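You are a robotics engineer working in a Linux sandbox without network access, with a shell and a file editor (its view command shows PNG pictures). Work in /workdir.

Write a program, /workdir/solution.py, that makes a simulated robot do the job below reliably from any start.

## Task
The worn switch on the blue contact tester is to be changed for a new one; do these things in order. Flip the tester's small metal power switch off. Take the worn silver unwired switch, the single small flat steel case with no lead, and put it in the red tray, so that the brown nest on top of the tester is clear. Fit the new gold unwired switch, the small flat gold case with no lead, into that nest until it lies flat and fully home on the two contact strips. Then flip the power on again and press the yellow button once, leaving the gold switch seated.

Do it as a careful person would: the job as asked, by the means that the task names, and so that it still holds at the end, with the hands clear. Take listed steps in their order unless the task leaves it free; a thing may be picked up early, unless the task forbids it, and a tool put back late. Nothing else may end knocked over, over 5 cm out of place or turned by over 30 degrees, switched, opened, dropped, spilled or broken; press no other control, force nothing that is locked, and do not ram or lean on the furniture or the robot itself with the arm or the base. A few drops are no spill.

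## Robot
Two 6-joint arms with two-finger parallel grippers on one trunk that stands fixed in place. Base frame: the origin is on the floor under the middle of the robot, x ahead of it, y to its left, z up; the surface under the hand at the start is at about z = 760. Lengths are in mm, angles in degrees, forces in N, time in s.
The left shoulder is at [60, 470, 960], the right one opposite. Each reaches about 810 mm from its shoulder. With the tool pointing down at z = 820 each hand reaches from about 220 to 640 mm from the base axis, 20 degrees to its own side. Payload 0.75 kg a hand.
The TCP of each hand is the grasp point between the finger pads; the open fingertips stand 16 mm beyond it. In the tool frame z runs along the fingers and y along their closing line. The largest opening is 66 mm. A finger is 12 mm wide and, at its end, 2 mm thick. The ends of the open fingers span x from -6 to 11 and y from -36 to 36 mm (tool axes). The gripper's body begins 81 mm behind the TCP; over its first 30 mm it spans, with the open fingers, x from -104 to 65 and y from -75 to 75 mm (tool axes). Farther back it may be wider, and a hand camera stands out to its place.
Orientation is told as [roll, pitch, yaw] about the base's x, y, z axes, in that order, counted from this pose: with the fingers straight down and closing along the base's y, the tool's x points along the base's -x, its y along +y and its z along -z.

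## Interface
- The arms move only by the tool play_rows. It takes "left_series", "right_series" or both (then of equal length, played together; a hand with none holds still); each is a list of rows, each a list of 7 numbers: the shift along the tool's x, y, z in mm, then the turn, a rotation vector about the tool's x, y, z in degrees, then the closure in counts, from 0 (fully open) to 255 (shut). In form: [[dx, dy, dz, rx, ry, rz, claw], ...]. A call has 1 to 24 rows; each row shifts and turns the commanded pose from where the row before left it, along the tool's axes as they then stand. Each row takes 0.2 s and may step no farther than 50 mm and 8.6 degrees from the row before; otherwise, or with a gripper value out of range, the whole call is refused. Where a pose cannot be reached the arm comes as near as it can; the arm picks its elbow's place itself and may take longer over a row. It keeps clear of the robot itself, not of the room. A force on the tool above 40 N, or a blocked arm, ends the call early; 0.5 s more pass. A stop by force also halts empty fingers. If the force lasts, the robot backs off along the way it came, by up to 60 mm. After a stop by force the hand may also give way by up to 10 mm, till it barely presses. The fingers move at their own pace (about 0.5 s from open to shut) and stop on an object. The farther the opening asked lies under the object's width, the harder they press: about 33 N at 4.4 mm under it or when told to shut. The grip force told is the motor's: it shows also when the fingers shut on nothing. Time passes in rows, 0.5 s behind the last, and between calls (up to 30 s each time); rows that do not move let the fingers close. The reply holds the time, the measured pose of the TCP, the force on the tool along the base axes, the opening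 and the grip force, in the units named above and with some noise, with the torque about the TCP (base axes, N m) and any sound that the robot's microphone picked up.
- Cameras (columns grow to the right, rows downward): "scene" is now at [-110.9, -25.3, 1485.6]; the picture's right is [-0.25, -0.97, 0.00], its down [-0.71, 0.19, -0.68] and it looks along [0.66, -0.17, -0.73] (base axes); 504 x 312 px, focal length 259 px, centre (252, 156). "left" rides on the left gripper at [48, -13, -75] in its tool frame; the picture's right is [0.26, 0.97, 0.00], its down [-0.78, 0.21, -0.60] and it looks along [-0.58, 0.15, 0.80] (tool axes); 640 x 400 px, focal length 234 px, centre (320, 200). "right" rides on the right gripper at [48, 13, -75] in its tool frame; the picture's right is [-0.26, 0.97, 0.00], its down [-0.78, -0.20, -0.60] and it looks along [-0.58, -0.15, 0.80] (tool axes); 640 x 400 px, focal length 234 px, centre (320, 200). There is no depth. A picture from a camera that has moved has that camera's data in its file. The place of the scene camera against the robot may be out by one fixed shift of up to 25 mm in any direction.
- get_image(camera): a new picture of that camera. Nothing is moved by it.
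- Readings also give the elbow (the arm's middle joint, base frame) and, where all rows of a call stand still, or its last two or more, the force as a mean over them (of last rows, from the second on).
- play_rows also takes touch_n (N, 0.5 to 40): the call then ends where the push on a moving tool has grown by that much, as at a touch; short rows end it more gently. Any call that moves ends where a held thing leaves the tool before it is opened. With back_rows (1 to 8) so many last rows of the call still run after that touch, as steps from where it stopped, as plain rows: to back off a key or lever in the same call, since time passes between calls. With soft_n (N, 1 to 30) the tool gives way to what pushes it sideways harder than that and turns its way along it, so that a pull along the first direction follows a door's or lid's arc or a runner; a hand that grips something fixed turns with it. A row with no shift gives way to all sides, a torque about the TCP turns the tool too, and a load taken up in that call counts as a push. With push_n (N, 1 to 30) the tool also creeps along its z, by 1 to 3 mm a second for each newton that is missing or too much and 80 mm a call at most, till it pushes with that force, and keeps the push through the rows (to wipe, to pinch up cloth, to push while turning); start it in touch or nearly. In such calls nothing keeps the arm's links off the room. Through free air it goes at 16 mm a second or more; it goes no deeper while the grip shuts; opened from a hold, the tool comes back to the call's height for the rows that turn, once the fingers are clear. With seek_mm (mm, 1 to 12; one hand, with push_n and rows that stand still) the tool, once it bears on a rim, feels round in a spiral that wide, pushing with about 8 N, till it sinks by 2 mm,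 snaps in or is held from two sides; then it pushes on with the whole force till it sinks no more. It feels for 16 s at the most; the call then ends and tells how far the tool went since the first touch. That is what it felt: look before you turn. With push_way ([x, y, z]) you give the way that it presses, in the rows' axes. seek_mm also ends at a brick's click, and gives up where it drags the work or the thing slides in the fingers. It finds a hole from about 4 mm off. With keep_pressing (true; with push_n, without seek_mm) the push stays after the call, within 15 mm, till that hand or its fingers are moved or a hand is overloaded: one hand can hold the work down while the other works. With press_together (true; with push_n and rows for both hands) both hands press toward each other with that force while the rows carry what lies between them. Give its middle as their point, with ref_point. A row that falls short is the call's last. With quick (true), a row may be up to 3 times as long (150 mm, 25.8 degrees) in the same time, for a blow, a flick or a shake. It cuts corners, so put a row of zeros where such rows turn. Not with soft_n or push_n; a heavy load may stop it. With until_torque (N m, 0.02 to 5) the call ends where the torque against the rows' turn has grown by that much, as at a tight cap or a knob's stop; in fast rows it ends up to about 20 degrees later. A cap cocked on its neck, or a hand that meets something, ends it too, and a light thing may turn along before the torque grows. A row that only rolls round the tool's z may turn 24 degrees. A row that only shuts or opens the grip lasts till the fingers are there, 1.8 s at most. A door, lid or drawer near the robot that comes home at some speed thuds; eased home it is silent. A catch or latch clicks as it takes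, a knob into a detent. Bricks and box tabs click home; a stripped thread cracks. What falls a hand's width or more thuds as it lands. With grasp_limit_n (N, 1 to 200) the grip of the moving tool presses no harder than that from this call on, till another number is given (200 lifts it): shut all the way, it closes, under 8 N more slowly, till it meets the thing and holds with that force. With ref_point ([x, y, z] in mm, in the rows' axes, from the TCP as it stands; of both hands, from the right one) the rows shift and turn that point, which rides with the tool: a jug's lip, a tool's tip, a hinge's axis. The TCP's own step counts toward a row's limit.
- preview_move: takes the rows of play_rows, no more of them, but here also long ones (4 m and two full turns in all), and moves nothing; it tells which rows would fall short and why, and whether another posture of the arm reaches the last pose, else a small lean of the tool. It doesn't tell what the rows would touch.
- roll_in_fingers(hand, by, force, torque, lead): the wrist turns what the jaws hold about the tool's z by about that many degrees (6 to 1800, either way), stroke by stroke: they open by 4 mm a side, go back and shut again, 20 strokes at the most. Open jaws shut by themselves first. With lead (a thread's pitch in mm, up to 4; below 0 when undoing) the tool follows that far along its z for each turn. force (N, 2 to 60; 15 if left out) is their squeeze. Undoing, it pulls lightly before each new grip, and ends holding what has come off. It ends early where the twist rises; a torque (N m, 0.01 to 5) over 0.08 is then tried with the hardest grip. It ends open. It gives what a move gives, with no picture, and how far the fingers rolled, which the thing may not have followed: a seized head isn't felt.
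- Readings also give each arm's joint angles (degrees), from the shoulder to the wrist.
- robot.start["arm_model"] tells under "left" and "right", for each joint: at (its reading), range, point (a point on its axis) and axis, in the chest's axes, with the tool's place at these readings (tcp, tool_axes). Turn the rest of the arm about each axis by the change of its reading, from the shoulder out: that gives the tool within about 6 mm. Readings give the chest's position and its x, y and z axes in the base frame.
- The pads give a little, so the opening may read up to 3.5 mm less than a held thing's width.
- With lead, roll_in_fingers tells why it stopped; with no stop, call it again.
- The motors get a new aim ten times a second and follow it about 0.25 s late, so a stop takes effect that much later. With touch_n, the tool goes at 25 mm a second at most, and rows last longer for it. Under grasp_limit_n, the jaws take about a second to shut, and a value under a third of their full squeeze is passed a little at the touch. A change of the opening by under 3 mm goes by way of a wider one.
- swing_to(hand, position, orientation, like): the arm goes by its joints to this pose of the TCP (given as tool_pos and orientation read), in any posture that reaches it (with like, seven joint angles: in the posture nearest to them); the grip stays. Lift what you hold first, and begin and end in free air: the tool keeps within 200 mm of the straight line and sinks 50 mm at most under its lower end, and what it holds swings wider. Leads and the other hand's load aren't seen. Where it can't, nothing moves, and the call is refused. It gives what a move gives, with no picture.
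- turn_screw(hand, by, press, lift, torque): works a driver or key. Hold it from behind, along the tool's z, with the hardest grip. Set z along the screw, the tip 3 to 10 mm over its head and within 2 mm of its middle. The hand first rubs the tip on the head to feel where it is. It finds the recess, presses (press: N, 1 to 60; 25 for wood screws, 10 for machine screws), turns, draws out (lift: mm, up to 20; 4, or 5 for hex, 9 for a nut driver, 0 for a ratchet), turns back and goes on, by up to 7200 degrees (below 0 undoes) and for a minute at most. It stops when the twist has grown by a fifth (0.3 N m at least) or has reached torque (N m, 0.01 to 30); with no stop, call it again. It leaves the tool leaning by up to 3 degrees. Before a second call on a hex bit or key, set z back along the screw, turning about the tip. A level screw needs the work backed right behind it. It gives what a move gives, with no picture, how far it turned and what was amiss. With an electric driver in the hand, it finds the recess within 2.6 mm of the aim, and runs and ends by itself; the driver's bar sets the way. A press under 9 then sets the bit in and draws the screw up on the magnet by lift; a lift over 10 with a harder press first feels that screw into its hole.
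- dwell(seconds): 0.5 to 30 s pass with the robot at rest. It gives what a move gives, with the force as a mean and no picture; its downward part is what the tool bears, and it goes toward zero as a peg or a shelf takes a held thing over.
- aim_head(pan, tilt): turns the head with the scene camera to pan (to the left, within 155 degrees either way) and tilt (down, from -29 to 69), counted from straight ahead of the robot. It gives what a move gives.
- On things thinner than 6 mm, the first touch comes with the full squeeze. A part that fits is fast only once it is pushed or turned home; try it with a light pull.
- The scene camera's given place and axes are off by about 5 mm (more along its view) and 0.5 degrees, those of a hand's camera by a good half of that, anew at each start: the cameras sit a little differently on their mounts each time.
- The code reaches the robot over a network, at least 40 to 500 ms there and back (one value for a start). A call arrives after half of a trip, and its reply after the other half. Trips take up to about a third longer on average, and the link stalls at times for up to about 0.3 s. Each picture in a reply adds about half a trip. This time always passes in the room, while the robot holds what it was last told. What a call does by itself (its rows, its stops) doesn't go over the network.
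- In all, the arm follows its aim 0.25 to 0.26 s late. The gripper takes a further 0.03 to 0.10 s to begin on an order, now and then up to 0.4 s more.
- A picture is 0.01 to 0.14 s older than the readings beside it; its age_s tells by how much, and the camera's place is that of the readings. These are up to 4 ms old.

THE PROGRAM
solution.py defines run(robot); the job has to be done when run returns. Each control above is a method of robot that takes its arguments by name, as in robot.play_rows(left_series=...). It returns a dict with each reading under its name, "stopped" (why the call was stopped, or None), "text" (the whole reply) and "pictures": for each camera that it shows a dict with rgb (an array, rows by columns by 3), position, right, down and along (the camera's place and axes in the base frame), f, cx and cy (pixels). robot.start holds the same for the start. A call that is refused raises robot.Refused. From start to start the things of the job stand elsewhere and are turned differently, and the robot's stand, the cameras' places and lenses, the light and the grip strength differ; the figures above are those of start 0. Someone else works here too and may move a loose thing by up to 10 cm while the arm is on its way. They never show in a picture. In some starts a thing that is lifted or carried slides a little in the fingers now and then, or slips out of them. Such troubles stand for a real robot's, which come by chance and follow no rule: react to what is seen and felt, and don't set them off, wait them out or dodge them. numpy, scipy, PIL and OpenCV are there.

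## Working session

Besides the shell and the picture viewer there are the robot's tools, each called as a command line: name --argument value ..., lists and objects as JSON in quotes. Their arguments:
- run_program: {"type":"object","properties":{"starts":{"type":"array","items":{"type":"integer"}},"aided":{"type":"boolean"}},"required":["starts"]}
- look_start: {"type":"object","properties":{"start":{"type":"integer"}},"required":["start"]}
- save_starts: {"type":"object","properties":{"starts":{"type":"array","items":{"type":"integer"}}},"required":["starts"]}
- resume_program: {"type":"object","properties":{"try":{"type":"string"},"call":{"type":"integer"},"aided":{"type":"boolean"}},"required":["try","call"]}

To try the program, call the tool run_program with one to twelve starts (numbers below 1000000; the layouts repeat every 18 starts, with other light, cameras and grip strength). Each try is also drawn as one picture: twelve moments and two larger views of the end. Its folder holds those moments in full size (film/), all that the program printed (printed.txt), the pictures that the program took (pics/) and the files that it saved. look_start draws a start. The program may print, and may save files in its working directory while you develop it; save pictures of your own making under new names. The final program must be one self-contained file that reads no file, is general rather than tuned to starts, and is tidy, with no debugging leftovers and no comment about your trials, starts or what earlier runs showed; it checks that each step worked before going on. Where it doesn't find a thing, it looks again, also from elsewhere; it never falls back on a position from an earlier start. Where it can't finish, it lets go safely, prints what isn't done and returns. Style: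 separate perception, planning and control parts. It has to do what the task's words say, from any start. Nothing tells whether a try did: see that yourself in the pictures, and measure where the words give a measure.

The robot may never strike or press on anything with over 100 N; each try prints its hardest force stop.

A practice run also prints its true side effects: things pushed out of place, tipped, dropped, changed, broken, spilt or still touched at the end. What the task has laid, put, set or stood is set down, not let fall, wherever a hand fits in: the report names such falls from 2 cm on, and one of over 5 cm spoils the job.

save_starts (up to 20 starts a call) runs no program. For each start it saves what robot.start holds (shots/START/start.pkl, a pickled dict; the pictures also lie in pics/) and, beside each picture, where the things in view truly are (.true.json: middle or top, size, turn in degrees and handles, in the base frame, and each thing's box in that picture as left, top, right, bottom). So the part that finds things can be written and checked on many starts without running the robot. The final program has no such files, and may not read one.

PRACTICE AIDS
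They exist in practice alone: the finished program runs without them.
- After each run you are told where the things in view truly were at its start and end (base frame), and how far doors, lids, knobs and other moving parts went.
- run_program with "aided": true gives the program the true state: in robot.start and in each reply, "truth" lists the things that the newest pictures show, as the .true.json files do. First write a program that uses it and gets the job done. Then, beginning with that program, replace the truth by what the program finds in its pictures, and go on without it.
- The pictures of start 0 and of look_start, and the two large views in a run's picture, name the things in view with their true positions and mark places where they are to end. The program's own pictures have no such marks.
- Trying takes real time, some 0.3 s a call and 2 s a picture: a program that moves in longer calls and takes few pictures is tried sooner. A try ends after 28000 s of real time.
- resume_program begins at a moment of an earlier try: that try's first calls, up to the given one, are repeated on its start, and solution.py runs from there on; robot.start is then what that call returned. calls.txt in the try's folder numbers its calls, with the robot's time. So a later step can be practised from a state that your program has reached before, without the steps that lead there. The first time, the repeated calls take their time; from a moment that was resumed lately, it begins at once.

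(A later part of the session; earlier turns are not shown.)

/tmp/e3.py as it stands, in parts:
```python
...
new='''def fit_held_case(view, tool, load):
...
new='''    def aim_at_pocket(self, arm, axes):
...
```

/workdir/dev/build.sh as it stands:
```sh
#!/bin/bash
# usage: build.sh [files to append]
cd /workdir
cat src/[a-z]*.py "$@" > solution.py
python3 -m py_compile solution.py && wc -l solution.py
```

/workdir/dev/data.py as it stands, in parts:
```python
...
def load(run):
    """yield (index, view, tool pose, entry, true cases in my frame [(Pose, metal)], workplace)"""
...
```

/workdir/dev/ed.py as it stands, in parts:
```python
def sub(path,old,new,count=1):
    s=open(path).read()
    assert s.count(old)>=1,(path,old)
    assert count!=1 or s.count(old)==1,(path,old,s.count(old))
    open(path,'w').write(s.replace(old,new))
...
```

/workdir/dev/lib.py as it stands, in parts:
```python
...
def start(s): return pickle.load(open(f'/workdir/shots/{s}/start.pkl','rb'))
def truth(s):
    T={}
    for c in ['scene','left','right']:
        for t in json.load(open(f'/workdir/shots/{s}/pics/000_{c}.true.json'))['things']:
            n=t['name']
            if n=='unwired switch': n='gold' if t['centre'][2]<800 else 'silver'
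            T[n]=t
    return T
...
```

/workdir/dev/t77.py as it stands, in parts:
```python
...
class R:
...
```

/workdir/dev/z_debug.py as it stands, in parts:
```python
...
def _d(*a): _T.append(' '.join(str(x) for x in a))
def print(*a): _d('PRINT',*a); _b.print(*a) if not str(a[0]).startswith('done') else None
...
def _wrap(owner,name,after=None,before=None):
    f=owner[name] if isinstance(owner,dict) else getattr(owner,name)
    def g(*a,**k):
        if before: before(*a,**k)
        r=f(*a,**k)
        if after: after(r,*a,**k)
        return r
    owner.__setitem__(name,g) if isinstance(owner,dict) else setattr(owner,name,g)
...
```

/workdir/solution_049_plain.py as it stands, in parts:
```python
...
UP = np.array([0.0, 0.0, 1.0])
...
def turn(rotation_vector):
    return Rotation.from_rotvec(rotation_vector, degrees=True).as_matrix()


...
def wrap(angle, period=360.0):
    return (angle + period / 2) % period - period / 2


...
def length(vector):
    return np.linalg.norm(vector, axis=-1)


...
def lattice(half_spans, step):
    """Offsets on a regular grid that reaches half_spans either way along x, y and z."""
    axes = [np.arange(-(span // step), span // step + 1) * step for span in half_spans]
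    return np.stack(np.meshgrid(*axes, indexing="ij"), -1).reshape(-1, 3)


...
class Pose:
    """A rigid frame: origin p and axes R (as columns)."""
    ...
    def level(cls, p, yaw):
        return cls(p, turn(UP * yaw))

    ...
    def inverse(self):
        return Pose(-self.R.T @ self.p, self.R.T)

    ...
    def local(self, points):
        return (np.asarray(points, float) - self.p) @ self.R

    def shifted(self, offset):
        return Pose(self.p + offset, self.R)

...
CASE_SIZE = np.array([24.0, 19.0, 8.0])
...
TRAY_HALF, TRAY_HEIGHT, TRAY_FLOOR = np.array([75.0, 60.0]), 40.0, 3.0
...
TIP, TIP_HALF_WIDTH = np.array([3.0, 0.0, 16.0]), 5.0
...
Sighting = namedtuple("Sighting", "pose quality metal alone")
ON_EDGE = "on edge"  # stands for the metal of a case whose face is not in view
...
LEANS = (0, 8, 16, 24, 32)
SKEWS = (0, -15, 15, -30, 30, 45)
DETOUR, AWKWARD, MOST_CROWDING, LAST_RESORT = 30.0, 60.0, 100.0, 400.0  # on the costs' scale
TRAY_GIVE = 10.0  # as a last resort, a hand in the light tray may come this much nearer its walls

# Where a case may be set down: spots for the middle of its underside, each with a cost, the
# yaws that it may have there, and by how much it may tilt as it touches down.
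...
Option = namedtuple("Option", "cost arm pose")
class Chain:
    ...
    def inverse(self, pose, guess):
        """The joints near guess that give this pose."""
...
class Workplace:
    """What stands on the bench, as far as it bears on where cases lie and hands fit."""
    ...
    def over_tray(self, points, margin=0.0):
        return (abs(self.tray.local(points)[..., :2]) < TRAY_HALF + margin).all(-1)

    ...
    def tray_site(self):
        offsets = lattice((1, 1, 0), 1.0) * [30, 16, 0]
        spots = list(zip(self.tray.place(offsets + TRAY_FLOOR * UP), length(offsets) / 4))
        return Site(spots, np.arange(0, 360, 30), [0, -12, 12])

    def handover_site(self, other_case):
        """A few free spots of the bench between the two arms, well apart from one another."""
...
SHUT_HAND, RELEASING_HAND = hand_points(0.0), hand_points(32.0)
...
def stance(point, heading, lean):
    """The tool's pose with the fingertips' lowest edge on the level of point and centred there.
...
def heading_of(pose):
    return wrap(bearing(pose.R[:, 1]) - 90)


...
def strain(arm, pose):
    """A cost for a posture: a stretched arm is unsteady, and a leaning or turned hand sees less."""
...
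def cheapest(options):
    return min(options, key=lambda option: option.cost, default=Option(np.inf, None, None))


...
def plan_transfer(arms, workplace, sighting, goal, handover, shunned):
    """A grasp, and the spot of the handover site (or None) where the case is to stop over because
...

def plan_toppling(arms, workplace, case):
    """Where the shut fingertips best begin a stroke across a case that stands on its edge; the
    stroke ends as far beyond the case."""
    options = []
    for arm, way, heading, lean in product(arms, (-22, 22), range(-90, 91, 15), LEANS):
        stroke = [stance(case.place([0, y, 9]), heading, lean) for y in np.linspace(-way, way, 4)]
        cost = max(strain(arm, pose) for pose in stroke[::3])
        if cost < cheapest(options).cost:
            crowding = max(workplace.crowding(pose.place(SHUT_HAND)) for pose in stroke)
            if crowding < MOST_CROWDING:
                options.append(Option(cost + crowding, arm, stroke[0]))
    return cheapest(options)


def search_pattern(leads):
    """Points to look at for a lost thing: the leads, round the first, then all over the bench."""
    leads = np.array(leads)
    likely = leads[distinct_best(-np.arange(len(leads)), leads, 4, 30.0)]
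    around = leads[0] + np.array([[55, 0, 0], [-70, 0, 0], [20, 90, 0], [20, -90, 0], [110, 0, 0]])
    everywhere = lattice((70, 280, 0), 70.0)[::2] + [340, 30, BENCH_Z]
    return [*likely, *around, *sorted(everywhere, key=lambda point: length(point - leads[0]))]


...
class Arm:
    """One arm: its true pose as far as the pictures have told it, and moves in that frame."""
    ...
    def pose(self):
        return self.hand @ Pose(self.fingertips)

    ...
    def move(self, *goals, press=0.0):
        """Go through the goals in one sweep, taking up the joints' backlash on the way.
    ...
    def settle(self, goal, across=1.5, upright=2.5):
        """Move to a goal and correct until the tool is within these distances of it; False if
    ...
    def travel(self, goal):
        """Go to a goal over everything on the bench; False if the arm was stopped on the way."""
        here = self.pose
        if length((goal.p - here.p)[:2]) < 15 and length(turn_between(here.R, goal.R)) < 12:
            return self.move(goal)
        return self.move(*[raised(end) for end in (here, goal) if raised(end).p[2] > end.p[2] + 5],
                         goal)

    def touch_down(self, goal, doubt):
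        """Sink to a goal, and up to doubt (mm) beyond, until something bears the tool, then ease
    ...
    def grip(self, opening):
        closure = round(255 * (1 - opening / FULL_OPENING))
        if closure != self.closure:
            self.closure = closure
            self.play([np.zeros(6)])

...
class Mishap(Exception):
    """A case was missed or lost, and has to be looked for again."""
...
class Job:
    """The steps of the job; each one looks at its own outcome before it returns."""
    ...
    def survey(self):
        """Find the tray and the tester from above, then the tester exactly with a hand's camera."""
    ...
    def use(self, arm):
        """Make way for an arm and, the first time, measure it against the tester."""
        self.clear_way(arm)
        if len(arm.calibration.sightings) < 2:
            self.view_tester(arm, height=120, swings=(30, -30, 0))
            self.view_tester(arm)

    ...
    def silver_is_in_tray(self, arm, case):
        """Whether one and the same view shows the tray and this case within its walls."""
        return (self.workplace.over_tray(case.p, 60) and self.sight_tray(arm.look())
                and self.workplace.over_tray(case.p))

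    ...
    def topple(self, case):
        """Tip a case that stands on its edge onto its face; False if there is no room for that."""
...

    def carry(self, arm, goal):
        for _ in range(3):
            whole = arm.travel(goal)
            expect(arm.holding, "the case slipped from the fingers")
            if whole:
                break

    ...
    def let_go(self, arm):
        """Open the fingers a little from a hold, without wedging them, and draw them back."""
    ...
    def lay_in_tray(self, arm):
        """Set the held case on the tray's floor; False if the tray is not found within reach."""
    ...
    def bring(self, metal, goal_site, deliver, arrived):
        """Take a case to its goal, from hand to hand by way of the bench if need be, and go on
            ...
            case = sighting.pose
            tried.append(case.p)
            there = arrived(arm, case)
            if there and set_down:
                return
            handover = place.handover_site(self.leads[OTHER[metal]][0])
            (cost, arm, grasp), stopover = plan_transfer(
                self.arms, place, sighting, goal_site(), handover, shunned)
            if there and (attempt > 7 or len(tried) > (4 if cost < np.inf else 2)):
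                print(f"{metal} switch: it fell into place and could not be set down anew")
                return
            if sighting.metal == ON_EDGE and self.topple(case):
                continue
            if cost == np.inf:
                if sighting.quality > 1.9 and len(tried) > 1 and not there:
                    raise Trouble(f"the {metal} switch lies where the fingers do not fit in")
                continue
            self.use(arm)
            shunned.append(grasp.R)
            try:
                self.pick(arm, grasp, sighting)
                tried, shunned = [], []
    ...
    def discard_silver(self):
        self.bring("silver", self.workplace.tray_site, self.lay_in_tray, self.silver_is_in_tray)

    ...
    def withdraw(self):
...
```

```bash
cd /workdir; cat dev/z_edge.py; cat dev/ed.py; cat dev/lib.py; cat dev/sum.sh; cat dev/mock.py | head -40; ls runs | tr '\n' ' ' | cut -c1-3000
```

```text
# ---- experiment: drop the silver case on its edge near the tray's walls, and recover ----
import random as _rnd
def _truths():
    T=_S.get('truth') or []; tr=[t for t in T if t['name']=='parts tray']
    return ' '.join(f"{np.array(t['centre'])-_S['nest']-[0,0,6]} y{t['yaw']:.0f} t{t['tilt']}" for t in T if t['name']=='unwired switch')
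_wrap(Job,'look_down',lambda r,*a:r and _d('  true',_truths()))
def _run(robot):
    _S['nest']=np.array(next(t['top'] for t in robot.start['truth'] if t['name']=='tester nest'))
    _rnd.seed(int(abs(robot.start['left_force'][0]*1000+robot.start['left_tool_pos'][0]*77))+_SEED)
    job = Job(robot); job.survey(); W=job.workplace
    globals()['print']=lambda *a:_d('PRINT',*a)
    job.discard_silver()
    for k in range(4):
        st={'dropped':False}
        def deliver(arm):
            if st['dropped']: return job.lay_in_tray(arm)
            lean=arm.load.inverse().tilt; ax=_rnd.randint(0,1); o=np.array([_rnd.uniform(-1,1)*45,_rnd.uniform(-1,1)*30,0]); o[ax]=_rnd.choice([-1,1])*(TRAY_HALF[ax]-_rnd.uniform(16,30))
            p=W.tray.place(o)+118*UP; h=(1 if arm.side=='right' else -1)*_rnd.uniform(55,100)
            up=stance(p+40*UP,h,20); job.carry(arm,up); pose=stance(p,h,min(lean+88,95)); arm.move(stance(p+40*UP,h,55),pose); arm.settle(pose,3,4)
            arm.grip(50); arm.move(stance(p+40*UP,h,55),up); arm.grip(0); st['dropped']=True; st['t']=len(_T); st['n']=len(_LOG); _d('DROP',o,lean)
            raise Mishap('dropped')
        try: job.bring('silver',W.tray_site,deliver,lambda arm,case: st['dropped'] and job.silver_is_in_tray(arm,case)); ok='ok'
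        except Trouble as e: ok=f'TROUBLE {e}'
        tail=_T[st.get('t',0):]
        line=f"{ok} looks {st.get('n')}-{len(_LOG)} "+' '.join(l.split()[0][:7]+('(edge)' if 'on edge' in l else '') for l in tail if l.startswith(('FOUND','TOPPLE','PICK','LAY','PRINT')))
        _d('RESULT',line); _b.print(line)
        if ok!='ok' or 'anew' in ' '.join(tail): break
    job.withdraw()
_SEED=1
def sub(path,old,new,count=1):
    s=open(path).read()
    assert s.count(old)>=1,(path,old)
    assert count!=1 or s.count(old)==1,(path,old,s.count(old))
    open(path,'w').write(s.replace(old,new))
A,B,C,D,J=['/workdir/src/'+n+'.py' for n in('a_geometry','b_perception','c_planning','d_control','e_job')]
import glob,pickle,json,sys,time
exec(''.join(open(f).read() for f in sorted(glob.glob('/workdir/src/[a-z]_*.py'))))
np.set_printoptions(suppress=True,linewidth=170,precision=2)
def start(s): return pickle.load(open(f'/workdir/shots/{s}/start.pkl','rb'))
def truth(s):
    T={}
    for c in ['scene','left','right']:
        for t in json.load(open(f'/workdir/shots/{s}/pics/000_{c}.true.json'))['things']:
            n=t['name']
            if n=='unwired switch': n='gold' if t['centre'][2]<800 else 'silver'
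            T[n]=t
    return T
def read_pose(r,h): return Pose(r[h+'_tool_pos'],Rotation.from_euler('xyz',r[h+'_orientation'],degrees=True).as_matrix()@FINGERS_DOWN)
def draw(view,fits,s=2):
    im=cv2.resize(view.rgb.astype(np.uint8),None,fx=s,fy=s,interpolation=cv2.INTER_CUBIC)
    for f in fits:
        for q,a,m in zip(view.project(f.pose.place(f.outline.points)),f.seen,f.matched):
            if abs(q).max()<5000: cv2.circle(im,(int((q[0]+.5)*s),int((q[1]+.5)*s)),1,(0,255,0) if m else (255,0,255) if a else (0,128,255),-1)
    return im
#!/bin/bash
# one line per try: plan costs, retries, stops, seat room
for d in /workdir/runs/$1_start*; do
  t=$d/trace.txt
  echo "$(basename $d) plans $(grep '^PLAN ' $t | awk '{printf "%s%s ",$2,substr($NF,1,1)}') flips $(grep -c FLIP $t) grips $(grep -c 'grip 0' $t) looks $(grep -c 'look#' $t) stops $(grep -c STOP $t) trackfail $(grep -c 'TRACK FAIL' $t) room $(grep seated $t | sed -E 's/.*room (\S+).*/\1/' | tr '\n' ' ') clicks $(grep -c click $t) thud $(grep -c thud $t)"
done
import sys,pickle,numpy as np,runpy,os
from scipy.spatial.transform import Rotation as Rot
G=runpy.run_path('/workdir/solution.py'); Pose=G['Pose']
class Mock:
    class Refused(Exception): pass
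    def __init__(s,n):
        s.start=pickle.load(open(f'/workdir/shots/{n}/start.pkl','rb')); s.r=dict(s.start); s.r['text']=''
        s.A={h:G['Arm'](s,h) for h in('left','right')}; s.P={h:s.A[h].reading for h in s.A}
        s.M={h:s.P[h].inverse()@G['camera_pose'](s.start['pictures'][h]) for h in s.A}
    def play_rows(s,**k):
        for h in s.A:
            for row in k.get(h+'_series',[]):
                assert np.linalg.norm(row[:3])<=50 and np.linalg.norm(row[3:6])<=8.6
                s.P[h]=s.P[h]@Pose(row[:3],G['turn'](row[3:6])); s.r[h+'_width']=66*(1-row[6]/255)
            s.r[h+'_tool_pos']=s.P[h].p; s.r[h+'_orientation']=Rot.from_matrix(s.P[h].R@G['FINGERS_DOWN']).as_euler('xyz',degrees=True)
            q=s.A[h].chain.posture(s.P[h])
            if q is not None: s.r[h+'_joint angles']=np.insert(q,2,0)
        return dict(s.r)
    def dwell(s,**k): return dict(s.r)
    def aim_head(s,**k): return dict(s.r)
    def get_image(s,camera):
        p=dict(s.start['pictures'][camera])
        if camera in s.A:
            c=s.P[camera]@s.M[camera]; p.update(position=c.p,right=c.R[:,0],down=c.R[:,1],along=c.R[:,2],rgb=p['rgb']*0)
        return {'pictures':{camera:p}}
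os.chdir('/tmp'); G['run'](Mock(int(sys.argv[1])))
002_start9 003_start0 004_start0 005_start0 006_start0 007_start0 007_start18 008_start0 009_start0 010_start0 011_start1 011_start2 012_start2 013_start2 013_start3 014_start2 014_start8 015_start0 015_start1 015_start4 015_start5 015_start6 015_start8 016_start1 017_start1 017_start5 017_start6 017_start9 018_start10 018_start11 018_start12 018_start13 018_start14 018_start7 019_start11 019_start14 019_start15 019_start16 019_start17 020_start16 020_start17 020_start20 020_start22 020_start26 021_start22 022_start0 022_start16 022_start22 022_start6 023_start0 023_start17 023_start22 024_start0 024_start16 025_start0 025_start16 026_start0 026_start16 026_start22 027_start19 027_start21 027_start23 027_start24 027_start25 027_start27 028_start28 028_start29 028_start30 028_start31 028_start32 028_start33 028_start34 028_start35 028_start36 028_start37 028_start38 028_start39 029_start17 029_start21 029_start26 029_start33 029_start36 029_start37 030_start40 030_start41 030_start42 030_start43 030_start44 030_start45 030_start46 030_start47 030_start48 030_start49 030_start50 030_start55 031_start51 031_start52 031_start53 031_start54 031_start56 031_start57 031_start58 031_start59 031_start60 031_start61 031_start62 031_start73 032_start13 032_start17 032_start24 032_start3 032_start51 032_start8 033_start10 033_start14 033_start24 033_start3 033_start8 034_start63 034_start64 034_start65 034_start66 034_start67 034_start68 034_start69 034_start70 034_start71 034_start72 034_start74 034_start75 035_start66 036_start12 036_start13 036_start15 036_start17 037_start12 037_start13 037_start15 037_start17 037_start3 037_start8 038_start15 038_start3 038_start6 038_start8 039_start12 039_start13 039_start17 039_start3 040_start76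 040_start77 040_start78 040_start79 040_start80 040_start81 040_start82 040_start83 040_start84 040_start85 040_start86 040_start87 041_start88 041_start89 041_start90 041_start91 041_start92 041_start93 041_start94 041_start95 041_start96 041_start97 041_start98 041_start99 042_start99 048_start1009 048_start1014 048_start1018 048_start1019 048_start1021 048_start1024 048_start1041 048_start1043 048_start1044 048_start1062 048_start1084 048_start1086 049_start101 049_start102 049_start103 049_start105 049_start1062 049_start107 049_start108 049_start109 049_start114 049_start115 049_start116 049_start117 050_start118 050_start119 050_start120 050_start121 050_start122 050_start123 050_start124 050_start125 050_start126 050_start128 050_start130 050_start131 
```

```bash
cd /workdir; python3 -c "
from PIL import Image
import glob
W=Image.new('RGB',(640*2,400*2))
for i,s in enumerate([118,119,120,128]):
    fs=sorted(f for f in glob.glob(f'runs/050_start{s}/pics/*.png') if 'scene' not in f)
    W.paste(Image.open(fs[-1]).rotate(180),(640*(i%2),400*(i//2)))
W.save('/tmp/end.png')
"
```

```text
(no output)
```

View /tmp/end.png

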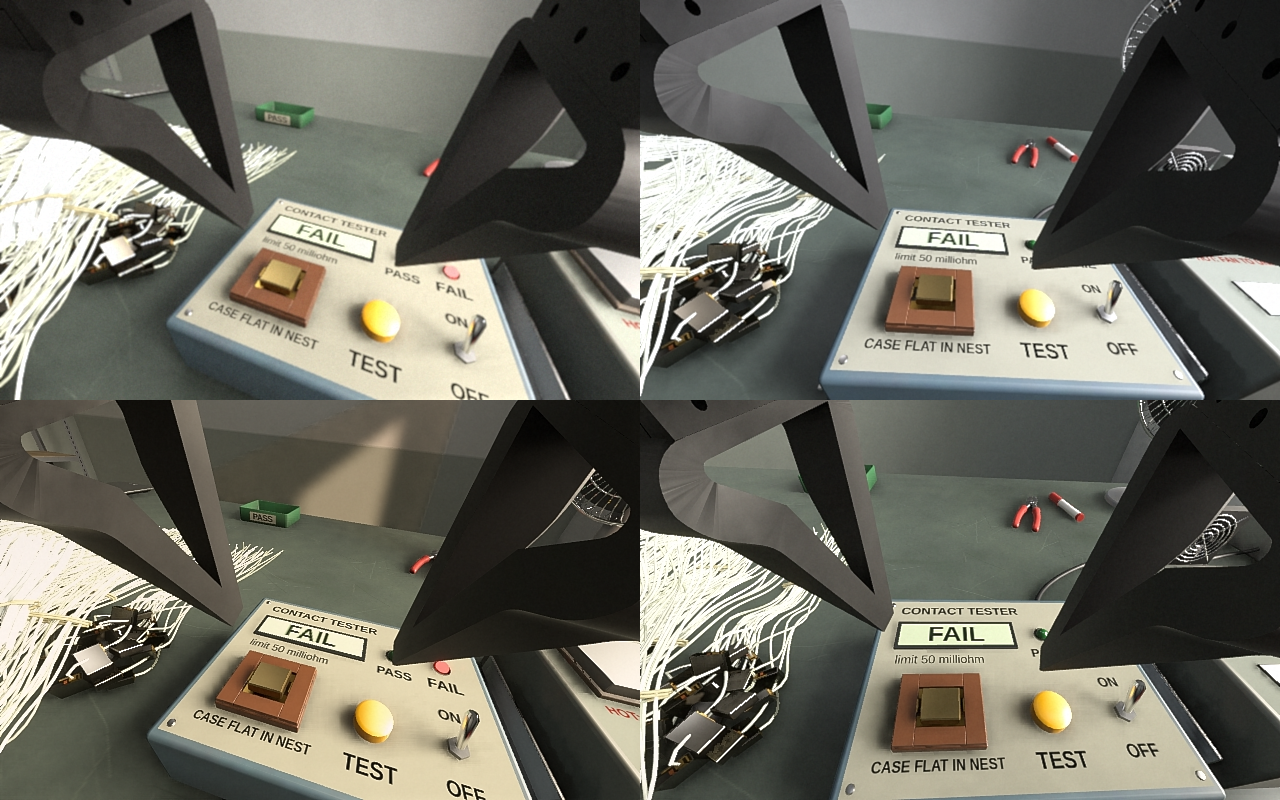

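```bash
cd /workdir; rm -rf src_bak_050; cp -r src src_bak_050; cat > /tmp/e1.py <<'EOF'
exec(open('/workdir/dev/ed.py').read())
sub(C,'''def plan_toppling(arms, workplace, case):
    """Where the shut fingertips best begin a stroke across a case that stands on its edge; the
    stroke ends as far beyond the case."""
    options = []
    for arm, way, heading, lean in product(arms, (-22, 22), range(-90, 91, 15), LEANS):
        stroke = [stance(case.place([0, y, 9]), heading, lean) for y in np.linspace(-way, way, 4)]
        cost = max(strain(arm, pose) for pose in stroke[::3])
        if cost < cheapest(options).cost:
            crowding = max(workplace.crowding(pose.place(SHUT_HAND)) for pose in stroke)
            if crowding < MOST_CROWDING:
                options.append(Option(cost + crowding, arm, stroke[0]))
    return cheapest(options)
''','''def plan_stroke(arms, workplace, start, end, give=0.0):
    """How the shut fingertips best begin a straight stroke from one point to another."""
    options = []
    for arm, heading, lean in product(arms, range(-90, 91, 15), LEANS):
        stroke = [stance(point, heading, lean) for point in np.linspace(start, end, 4)]
        cost = max(strain(arm, pose) for pose in stroke[::3])
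        if cost < cheapest(options).cost:
            crowding = max(workplace.crowding(pose.place(SHUT_HAND), give) for pose in stroke)
            if crowding < MOST_CROWDING:
                options.append(Option(cost + crowding, arm, stroke[0]))
    return cheapest(options)


def plan_toppling(arms, workplace, case):
    """The beginning of a stroke across a case that stands on its edge, to as far beyond it."""
    ends = case.place([[0, -22, 9], [0, 22, 9]])
    return cheapest(plan_stroke(arms, workplace, *ends[::way]) for way in (1, -1))


def plan_drawing_out(arms, workplace, sighting):
    """Where the shut fingertips bear on a case that is hemmed in by the tray's walls, and the
    shift that draws it clear of them."""
    case, tray = sighting.pose, workplace.tray
    place = tray.local(case.p)[:2]
    shift = tray.R[:, :2] @ (np.clip(place, 48 - TRAY_HALF, TRAY_HALF - 48) - place)
    top = case.p + (CASE_SIZE[1] * UP if sighting.metal == ON_EDGE else CASE_SIZE[2] * UP + shift / 8)
    return cheapest(option._replace(cost=option.cost + LAST_RESORT * (give > 0)) for give in (0, TRAY_GIVE)
                    for option in [plan_stroke(arms, workplace, top, top + shift, give)]), shift
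''')
EOF
python3 /tmp/e1.py
ls shots | tr '\n' ' '; python3 - <<'EOF'
exec(open('/workdir/dev/lib.py').read())
T=truth(2); print(T.keys()); print(T['parts tray']); print(T['tester nest'])
EOF
cat dev/t77.py | head -40
```

```text
0 1 10 1000 1001 1002 1003 1004 1005 1006 1007 1008 1009 1010 1011 1012 1013 1014 1015 1016 1017 1018 1019 1020 1021 1022 1023 1024 1025 1026 1027 1028 1029 1030 1031 1032 1033 1034 1035 1036 1037 1038 1039 1040 1041 1042 1043 1044 1045 1046 1047 1048 1049 1050 1051 1052 1053 1054 1055 1056 1057 1058 1059 1060 1061 1062 1063 1064 1065 1066 1067 1068 1069 1070 1071 1072 1073 1074 1075 1076 1077 1078 1079 1080 1081 1082 1083 1084 1085 1086 1087 1088 1089 1090 1091 1092 1093 1094 1095 1096 1097 1098 1099 11 12 13 14 15 16 17 2 3 4 5 6 7 8 9 dict_keys(['tester power switch', 'silver', 'red parts tray', 'gold', 'tester nest', 'test button', 'parts tray', 'heat dial', 'wired switch'])
{'name': 'parts tray', 'centre': [320.0, -120.0, 780.0], 'size': [150.0, 120.0, 40.0], 'yaw': -90.0, 'tilt': 0, 'foot_top_z': [760.0, 800.0], 'box': [232, 59, 353, 167]}
{'name': 'tester nest', 'top': [500.0, 132.0, 830.0], 'size': [30.0, 25.0], 'yaw': -90.0}
exec(open('/workdir/dev/lib.py').read())
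class R:
    def __init__(s,n): s.start=start(n)
rng=np.random.default_rng(int(sys.argv[1]))
old={}; exec(''.join(open(f).read() for f in sorted(glob.glob('/workdir/src_bak_041/[a-z]_*.py'))),old)
def T(n):
    out={}
    for m in [n]+[k for k in range(1000,1100) if k%18==n]:
        for k,v in truth(m).items(): out.setdefault(k,v)
    return out
for n in range(18):
    t=T(n); arms=[Arm(R(n),s) for s in('left','right')]
    shift=np.r_[rng.normal(size=2)*8,0]
    tester=Pose.level(np.r_[t['tester nest']['top'][:2],832]+shift,rng.normal()*2)
    tray=Pose.level(np.r_[t['parts tray']['centre'][:2],760]+shift,t['parts tray']['turn'] if 'turn' in t['parts tray'] else t['parts tray']['yaw'])
    p=start(n)['pictures']['scene']
    clutter=tester.place(lattice((150,140,0),10.)+[-60,310,0])
    W=Workplace(tester,tray,clutter); WO=old['Workplace'](tester,tray,clutter)
    cases={m:Pose.level(np.array(t[m]['centre'])-[0,0,4]+shift+np.r_[rng.normal(size=2)*3,0],t[m].get('turn',t[m].get('yaw'))) for m in('silver','gold')}
    line=''
    for m,goal in(('silver',W.tray_site()),('gold',W.nest_site())):
        other=cases['gold'].p+np.r_[rng.normal(size=2)*6,0] if m=='silver' else tray.p
        for name in('old','new'):
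            c=cases[m]; line+=f' |{m[0]} {name} '
            for k in range(4):
                s=Sighting(c,2,m,True); t0=time.time()
                if name=='new':
                    h=W.handover_site(other); (cost,arm,g),stop=plan_transfer(arms,W,s,goal,h,[])
                else:
                    h=WO.handover_site(other); (cost,arm,g),stop=old['plan_transfer'](arms,W,s,goal,h,[]); stop=stop if stop is h else None
                line+=f'{cost:.0f}{arm.side[0] if arm else "-"}'
                if not stop: break
                arm.load=g.inverse()@c; q=plan_delivery(arm,W,stop)@arm.load
                c=Pose.level(np.r_[q.p[:2]+rng.normal(size=2)*3,760],q.yaw); line+=f'({c.p[0]:.0f},{c.p[1]:.0f}) '
            if name=='new': line+=f' {time.time()-t0:.1f}s'
    print(n,line,flush=True)
```

```bash
cd /workdir; cat > dev/t78.py <<'EOF'
exec(open('/workdir/dev/lib.py').read())
class R:
    def __init__(s,n): s.start=start(n)
rng=np.random.default_rng(int(sys.argv[1]))
def T(n):
    out={}
    for m in [n]+[k for k in range(1000,1100) if k%18==n]:
        for k,v in truth(m).items(): out.setdefault(k,v)
    return out
import collections
cnt=collections.Counter()
for n in range(int(sys.argv[1]),18,4):
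    t=T(n); arms=[Arm(R(n),s) for s in('left','right')]
    tester=Pose.level(np.r_[t['tester nest']['top'][:2],832],0)
    tray=Pose.level(np.r_[t['parts tray']['centre'][:2],760],t['parts tray']['yaw'])
    clutter=tester.place(lattice((150,140,0),10.)+[-60,310,0])
    W=Workplace(tester,tray,clutter); h=W.handover_site(np.array(t['gold']['centre']))
    line=''
    for k in range(12):
        edge=k%2; yaw=rng.uniform(0,180) if k%4<2 else rng.choice([0,90])+rng.normal()*5
        half=np.abs(turn(UP*yaw)[:2,:2])@[12,4 if edge else 9.5]
        lim=TRAY_HALF-5-half
        o=rng.uniform(-1,1,2)*lim
        for ax in ([0,1] if k%3==0 else [rng.integers(2)]): o[ax]=rng.choice([-1,1])*(lim[ax]-rng.uniform(0,12))
        c=tray@Pose.level(np.r_[o,3],yaw); s=Sighting(c,2,ON_EDGE if edge else 'silver',True)
        old=plan_toppling(arms,W,c).cost if edge else plan_transfer(arms,W,s,W.tray_site(),h,[])[0].cost
        t0=time.time(); (cost,arm,p),shift=plan_drawing_out(arms,W,s)
        line+=f' {"E" if edge else "F"}{"c" if k%3==0 else ""}{o.round().astype(int).tolist()} {old:.0f}/{cost:.0f}'
        f=lambda x:'inf' if x==np.inf else 'last' if x>400 else 'ok'
        cnt[('edge' if edge else 'flat',f(old),f(cost))]+=1
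    print(n,tray.p[:2],tray.yaw,line,f'{time.time()-t0:.1f}s',flush=True)
print(sorted(cnt.items()))
EOF
nproc; for i in 0 1 2 3; do OMP_NUM_THREADS=1 python3 dev/t78.py $i > /tmp/o78_$i.txt 2>&1 & done; wait; cat /tmp/o78_*.txt
```

```text
2
0 [ 320. -170.] -89.99999999999999  Fc[-47, -29] 638/14 E[29, 33] 36/12 F[48, 19] 592/15 Ec[-56, -43] inf/93 F[44, -9] 317/8 E[18, -41] inf/53 Fc[50, -39] inf/17 E[-23, -38] 54/14 F[-46, 10] 54/10 Ec[-54, -43] inf/54 F[57, -38] inf/62 E[9, 47] inf/414 0.8s
4 [418.  73.] 126.0  Fc[45, 38] inf/35 E[0, 37] inf/17 F[31, -33] 449/12 Ec[64, 34] inf/431 F[44, -42] inf/22 E[48, 47] inf/417 Fc[-54, -39] inf/24 E[64, 20] inf/434 F[44, 20] 486/3 Ec[52, -37] inf/20 F[-30, -44] 465/39 E[10, 44] inf/68 0.6s
8 [ 418. -228.] 160.0  Fc[44, 35] inf/16 E[12, -38] 58/13 F[37, 45] inf/73 Ec[57, -31] inf/54 F[-50, -37] inf/18 E[-62, 24] inf/413 Fc[49, 41] inf/40 E[36, 40] inf/39 F[40, -32] 532/11 Ec[53, 36] inf/20 F[53, -35] inf/34 E[36, 39] inf/27 0.3s
12 [ 320. -120.] -89.99999999999999  Fc[48, 29] inf/15 E[-53, 24] inf/14 F[54, -9] 84/28 Ec[-65, -42] inf/434 F[-47, 0] 181/14 E[25, 33] 75/13 Fc[-52, 43] inf/25 E[39, 35] inf/14 F[46, 35] inf/14 Ec[-55, -32] inf/48 F[50, 25] 892/16 E[56, -8] 75/56 0.5s
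16 [356. -97.] 64.0  Fc[-56, 32] inf/35 E[-46, 31] inf/5 F[31, -33] 447/10 Ec[57, 46] inf/415 F[-3, -36] 78/14 E[47, 17] 60/4 Fc[50, 33] inf/16 E[-14, -35] 60/14 F[25, -31] 77/6 Ec[55, -39] inf/49 F[58, -15] 448/20 E[-63, 33] inf/415 0.3s
[(('edge', 'inf', 'last'), 8), (('edge', 'inf', 'ok'), 15), (('edge', 'ok', 'ok'), 7), (('flat', 'inf', 'ok'), 15), (('flat', 'last', 'ok'), 9), (('flat', 'ok', 'ok'), 6)]
1 [ 320. -220.] -89.99999999999999  Fc[56, 38] inf/34 E[-49, 5] 94/12 F[34, -41] inf/45 Ec[-55, 45] inf/81 F[54, 20] 639/24 E[-50, 1] inf/14 Fc[50, 43] inf/39 E[41, -41] inf/67 F[-50, 22] 714/14 Ec[58, 42] inf/55 F[43, 44] inf/55 E[25, -48] inf/426 0.6s
5 [320. -70.] -89.99999999999999  Fc[51, -29] inf/17 E[52, -40] inf/53 F[19, 40] 67/15 Ec[-60, -39] inf/415 F[-36, -37] 768/14 E[-50, -34] inf/14 Fc[50, -36] inf/33 E[-57, -26] inf/55 F[29, -35] 753/13 Ec[-53, 34] inf/14 F[-56, -33] inf/28 E[48, 8] 23/11 0.3s
9 [ 625. -470.] -89.99999999999999  Fc[-46, 34] inf/14 E[-51, -28] inf/12 F[31, 33] 452/5 Ec[49, -48] inf/418 F[-31, -29] 439/7 E[24, -38] inf/18 Fc[56, 38] inf/36 E[-54, -42] inf/58 F[27, -29] 533/7 Ec[-48, -43] inf/58 F[-16, -40] 470/40 E[-51, -37] inf/21 0.3s
13 [ 359. -132.] -82.0  Fc[-48, 33] inf/14 E[34, -32] inf/4 F[3, 43] 76/24 Ec[-56, 45] inf/67 F[-55, -18] 497/24 E[-46, 3] 68/4 Fc[46, 44] inf/34 E[-55, 10] 64/25 F[-44, 32] inf/14 Ec[-53, -50] inf/453 F[54, -3] 79/24 E[-54, -38] inf/30 0.5s
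17 [ 353. -190.] 159.0  Fc[-51, -29] inf/13 E[62, 36] inf/415 F[57, 12] 460/55 Ec[-57, 41] inf/57 F[46, 41] inf/55 E[31, -39] inf/18 Fc[51, -39] inf/20 E[-58, 35] inf/53 F[48, 36] inf/15 Ec[46, -49] inf/414 F[-56, -40] inf/35 E[-55, 31] inf/26 0.3s
[(('edge', 'inf', 'last'), 6), (('edge', 'inf', 'ok'), 20), (('edge', 'ok', 'ok'), 4), (('flat', 'inf', 'ok'), 17), (('flat', 'last', 'ok'), 10), (('flat', 'ok', 'ok'), 3)]
2 [ 320. -120.] -89.99999999999999  Fc[-48, -31] inf/15 E[51, -20] inf/16 F[-46, -7] 53/10 Ec[-59, -32] inf/59 F[-46, 34] inf/14 E[49, -28] inf/13 Fc[51, -40] inf/34 E[-57, 28] inf/54 F[-55, -23] 894/24 Ec[-55, 31] inf/34 F[-11, 41] 67/15 E[-53, 34] inf/14 0.6s
6 [ 361. -174.] -114.00000000000001  Fc[-51, 36] inf/13 E[1, -34] inf/12 F[-24, -43] 462/55 Ec[65, -31] inf/431 F[-21, -37] 106/16 E[-64, -37] inf/424 Fc[-47, -39] inf/35 E[31, -45] inf/413 F[55, 29] inf/34 Ec[-50, -46] inf/413 F[55, 4] 472/34 E[14, -32] 29/11 0.3s
10 [ 320. -120.] -89.99999999999999  Fc[-55, 40] inf/34 E[-55, 17] 59/34 F[-55, 42] inf/34 Ec[60, -36] inf/127 F[22, -38] 252/14 E[9, 33] 55/13 Fc[54, 34] inf/27 E[-55, 15] inf/25 F[-54, -31] inf/24 Ec[49, 35] inf/13 F[-59, -36] inf/64 E[62, -1] inf/416 0.4s
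14 [ 320. -120.] -89.99999999999999  Fc[-57, -33] inf/28 E[-54, 40] inf/36 F[-59, -41] inf/415 Ec[54, 31] inf/21 F[-54, -5] 429/20 E[-57, -37] inf/55 Fc[53, 30] inf/23 E[56, -24] inf/56 F[-27, -37] 583/14 Ec[54, -36] inf/46 F[58, -27] inf/35 E[-58, -35] inf/55 0.6s
[(('edge', 'inf', 'last'), 5), (('edge', 'inf', 'ok'), 16), (('edge', 'ok', 'ok'), 3), (('flat', 'inf', 'last'), 1), (('flat', 'inf', 'ok'), 14), (('flat', 'last', 'ok'), 5), (('flat', 'ok', 'ok'), 4)]
3 [320. -20.] -89.99999999999999  Fc[55, 37] inf/25 E[-61, 20] inf/415 F[10, 39] 68/15 Ec[54, -39] inf/53 F[-46, 7] 218/10 E[-50, -13] 38/13 Fc[51, -40] inf/33 E[59, 16] inf/65 F[41, 35] inf/9 Ec[55, -39] inf/53 F[14, 34] 28/9 E[-48, 43] inf/54 0.7s
7 [ 320. -120.] -89.99999999999999  Fc[43, 31] 731/10 E[-56, -12] inf/48 F[-49, -17] 451/14 Ec[49, 50] inf/426 F[48, 7] 213/13 E[-64, -26] inf/416 Fc[-59, 40] inf/60 E[60, -10] inf/415 F[-50, -2] 226/14 Ec[-47, 39] inf/18 F[-28, 42] 445/19 E[57, 12] 74/56 0.6s
11 [ 370. -120.] -89.99999999999999  Fc[56, -35] inf/43 E[-51, -14] inf/14 F[-51, -15] 445/14 Ec[47, 38] inf/13 F[-48, 31] inf/14 E[58, 40] inf/56 Fc[-49, 42] inf/19 E[52, -13] 39/16 F[-44, -27] 542/9 Ec[-54, -34] inf/35 F[43, -38] inf/13 E[56, 15] inf/48 0.4s
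15 [ 370. -170.] -89.99999999999999  Fc[-52, 35] inf/17 E[-18, -32] 53/5 F[-43, -37] inf/13 Ec[-60, -35] inf/84 F[-50, 25] 622/14 E[-57, 33] inf/54 Fc[-55, 33] inf/24 E[-11, 37] 25/13 F[19, 33] 186/7 Ec[-49, -41] inf/53 F[55, 44] inf/54 E[12, 48] inf/413 0.8s
[(('edge', 'inf', 'last'), 5), (('edge', 'inf', 'ok'), 14), (('edge', 'ok', 'ok'), 5), (('flat', 'inf', 'ok'), 12), (('flat', 'last', 'ok'), 6), (('flat', 'ok', 'ok'), 6)]
```

```bash
cd /workdir; cat > /tmp/e2.py <<'EOF'
exec(open('/workdir/dev/ed.py').read())
s=open(C).read()
i=s.index('def plan_drawing_out'); j=s.index('def search_pattern')
s=s[:i]+'''def plan_drawing_out(arms, workplace, sighting):
    """Where the shut fingertips bear on a case that is hemmed in by the tray's walls, and the
    shift that draws it clear of them."""
    case, tray = sighting.pose, workplace.tray
    place = tray.local(case.p)[:2]
    shift = tray.R[:, :2] @ (np.clip(place, -TRAY_ROOM, TRAY_ROOM) - place)
    top = case.p + (CASE_SIZE[1] * UP if sighting.metal == ON_EDGE else CASE_SIZE[2] * UP + shift / 8)
    for give in (0.0, TRAY_GIVE):
        option = plan_stroke(arms, workplace, top, top + shift, give)
        if option.cost < np.inf:
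            break
    return option, shift


'''+s[j:]
open(C,'w').write(s)
sub(C,'''TRAY_GIVE = 10.0  # as a last resort, a hand in the light tray may come this much nearer its walls
''','''TRAY_GIVE = 10.0  # as a last resort, a hand in the light tray may come this much nearer its walls
TRAY_ROOM = TRAY_HALF - 50  # this near the tray's middle a case is easy to take hold of
''')
sub(J,'''    def carry(self, arm, goal):''','''    def draw_out(self, sighting):
        """Bear on a case in the tray and draw it away from the walls; False if that cannot be."""
        (cost, arm, start), shift = plan_drawing_out(self.arms, self.workplace, sighting)
        if cost == np.inf or length(shift) < 10:
            return False
        self.use(arm)
        arm.grip(0)
        if arm.travel(start.shifted(20 * UP)) and arm.settle(start.shifted(9 * UP), 2.0, 3.0):
            arm.touch_down(start, 5)
            pressed = arm.pose.shifted(-3 * UP)
            arm.move(pressed, pressed.shifted(shift))
        self.let_go(arm)
        return True

    def carry(self, arm, goal):''')
sub(J,'''            if there and (attempt > 7 or len(tried) > (4 if cost < np.inf else 2)):
                print(f"{metal} switch: it fell into place and could not be set down anew")
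                return
            if sighting.metal == ON_EDGE and self.topple(case):
                continue
''','''            if there and (attempt > 10 or len(tried) > 6):
                print(f"{metal} switch: it fell into place and could not be set down anew")
                return
            if sighting.metal == ON_EDGE and self.topple(case):
                continue
            hemmed_in = place.over_tray(case.p) and (sighting.metal == ON_EDGE or cost > HEMMED_IN)
            if hemmed_in and (len(tried) < 4 or cost == np.inf) and self.draw_out(sighting):
                continue
''')
sub(C,'''DETOUR, AWKWARD, MOST_CROWDING, LAST_RESORT = 30.0, 60.0, 100.0, 400.0  # on the costs' scale''',
'''# Marks on the scale of the costs.
DETOUR, AWKWARD, MOST_CROWDING, HEMMED_IN, LAST_RESORT = 30.0, 60.0, 100.0, 150.0, 400.0''')
EOF
python3 /tmp/e2.py
cat > dev/z_corner.py <<'EOF'


# ---- experiment: drop the silver case into the tray's corners, flat or on edge, and recover ----
import random as _rnd
def _truths():
    T=_S.get('truth') or []; tr=[t for t in T if t['name']=='parts tray']
    if tr: _S['trp']=Pose.level(np.r_[tr[0]['centre'][:2],760],tr[0]['yaw'])
    if 'trp' not in _S: return ''
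    return ' '.join(f"{_S['trp'].local(t['centre'])} y{t['yaw']-_S['trp'].yaw:.0f} t{t['tilt']}" for t in T if t['name']=='unwired switch' and length(_S['trp'].local(t['centre'])[:2])<100)
def _trayp():
    t=[t for t in _S.get('truth') or [] if t['name']=='parts tray']
    if t: _S['trayp']=np.r_[t[0]['centre'][:2],t[0]['yaw']]
    return _S.get('trayp')
_wrap(Job,'look_down',lambda r,*a:r and _d('  true',_truths(),'tray',_trayp()))
_wrap(Job,'locate',lambda r,j,*a:_d('SEEN',j.workplace.tray.local(r[0].pose.p),round(wrap(r[0].pose.yaw-j.workplace.tray.yaw,180)),r[0].metal,'TRUE',_truths()))
_wrap(Job,'draw_out',None,lambda *a:_d('DRAW'))
_wrap(_G,'plan_drawing_out',lambda r,a,W,c:_d('PLANDRAW',f'{r[0].cost:.0f}',r[0].arm and (r[0].arm.side,round(heading_of(r[0].pose)),round(r[0].pose.tilt),W.tester.local(r[0].pose.place(TIP))),r[1]))
def _run(robot):
    _S['nest']=np.array(next(t['top'] for t in robot.start['truth'] if t['name']=='tester nest'))
    _rnd.seed(int(abs(robot.start['left_force'][0]*1000+robot.start['left_tool_pos'][0]*77))+_SEED)
    job = Job(robot); job.survey(); W=job.workplace
    globals()['print']=lambda *a:_d('PRINT',*a)
    job.discard_silver()
    for k in range(4):
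        st={'dropped':False}
        def deliver(arm):
            if st['dropped']: return job.lay_in_tray(arm)
            lean=arm.load.inverse().tilt
            for _ in range(80):
                o=np.array([_rnd.uniform(-1,1)*55,_rnd.uniform(-1,1)*40,0])
                for ax in ([0,1] if _rnd.random()<.6 else [_rnd.randint(0,1)]): o[ax]=_rnd.choice([-1,1])*(TRAY_HALF[ax]-_rnd.uniform(18,25))
                p=W.tray.place(o)+46*UP; pose=stance(p,_rnd.uniform(-60,60),lean)
                if strain(arm,pose)<80: break
            if k%2==0:
                job.carry(arm,pose); arm.settle(pose,2,3)
                arm.grip(50); arm.move(pose.shifted(40*UP)); arm.grip(0)
            else:
                p=W.tray.place(o)+118*UP; h=(1 if arm.side=='right' else -1)*_rnd.uniform(55,100)
                up=stance(p+40*UP,h,20); job.carry(arm,up); pose=stance(p,h,min(lean+88,95)); arm.move(stance(p+40*UP,h,55),pose); arm.settle(pose,3,4)
                arm.grip(50); arm.move(stance(p+40*UP,h,55),up); arm.grip(0)
            st['dropped']=True; st['t']=len(_T); st['n']=len(_LOG); st['tr']=_trayp(); _d('DROP',o,lean)
            raise Mishap('dropped')
        try: job.bring('silver',W.tray_site,deliver,lambda arm,case: st['dropped'] and job.silver_is_in_tray(arm,case)); ok='ok'
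        except Trouble as e: ok=f'TROUBLE {e}'
        tail=_T[st.get('t',0):]
        line=f"{ok} looks {st.get('n')}-{len(_LOG)} tray{_trayp()-st.get('tr',0)} "+' '.join((l.split()[1] if l.startswith('PLAN ') else '('+l.split('TRUE')[1]+(' edge' if 'on edge' in l else '')+')' if l.startswith('SEEN') else l.split()[0][:5]) for l in tail if l.startswith(('TOPPLE','PLAN ','LAY','PRINT','DRAW','SEEN')))
        _d('RESULT',line); _b.print(line)
        if ok!='ok' or 'anew' in ' '.join(tail): break
    job.withdraw()
_SEED=0
EOF
dev/build.sh dev/z_debug.py dev/z_corner.py
```

```text
2052 solution.py
```

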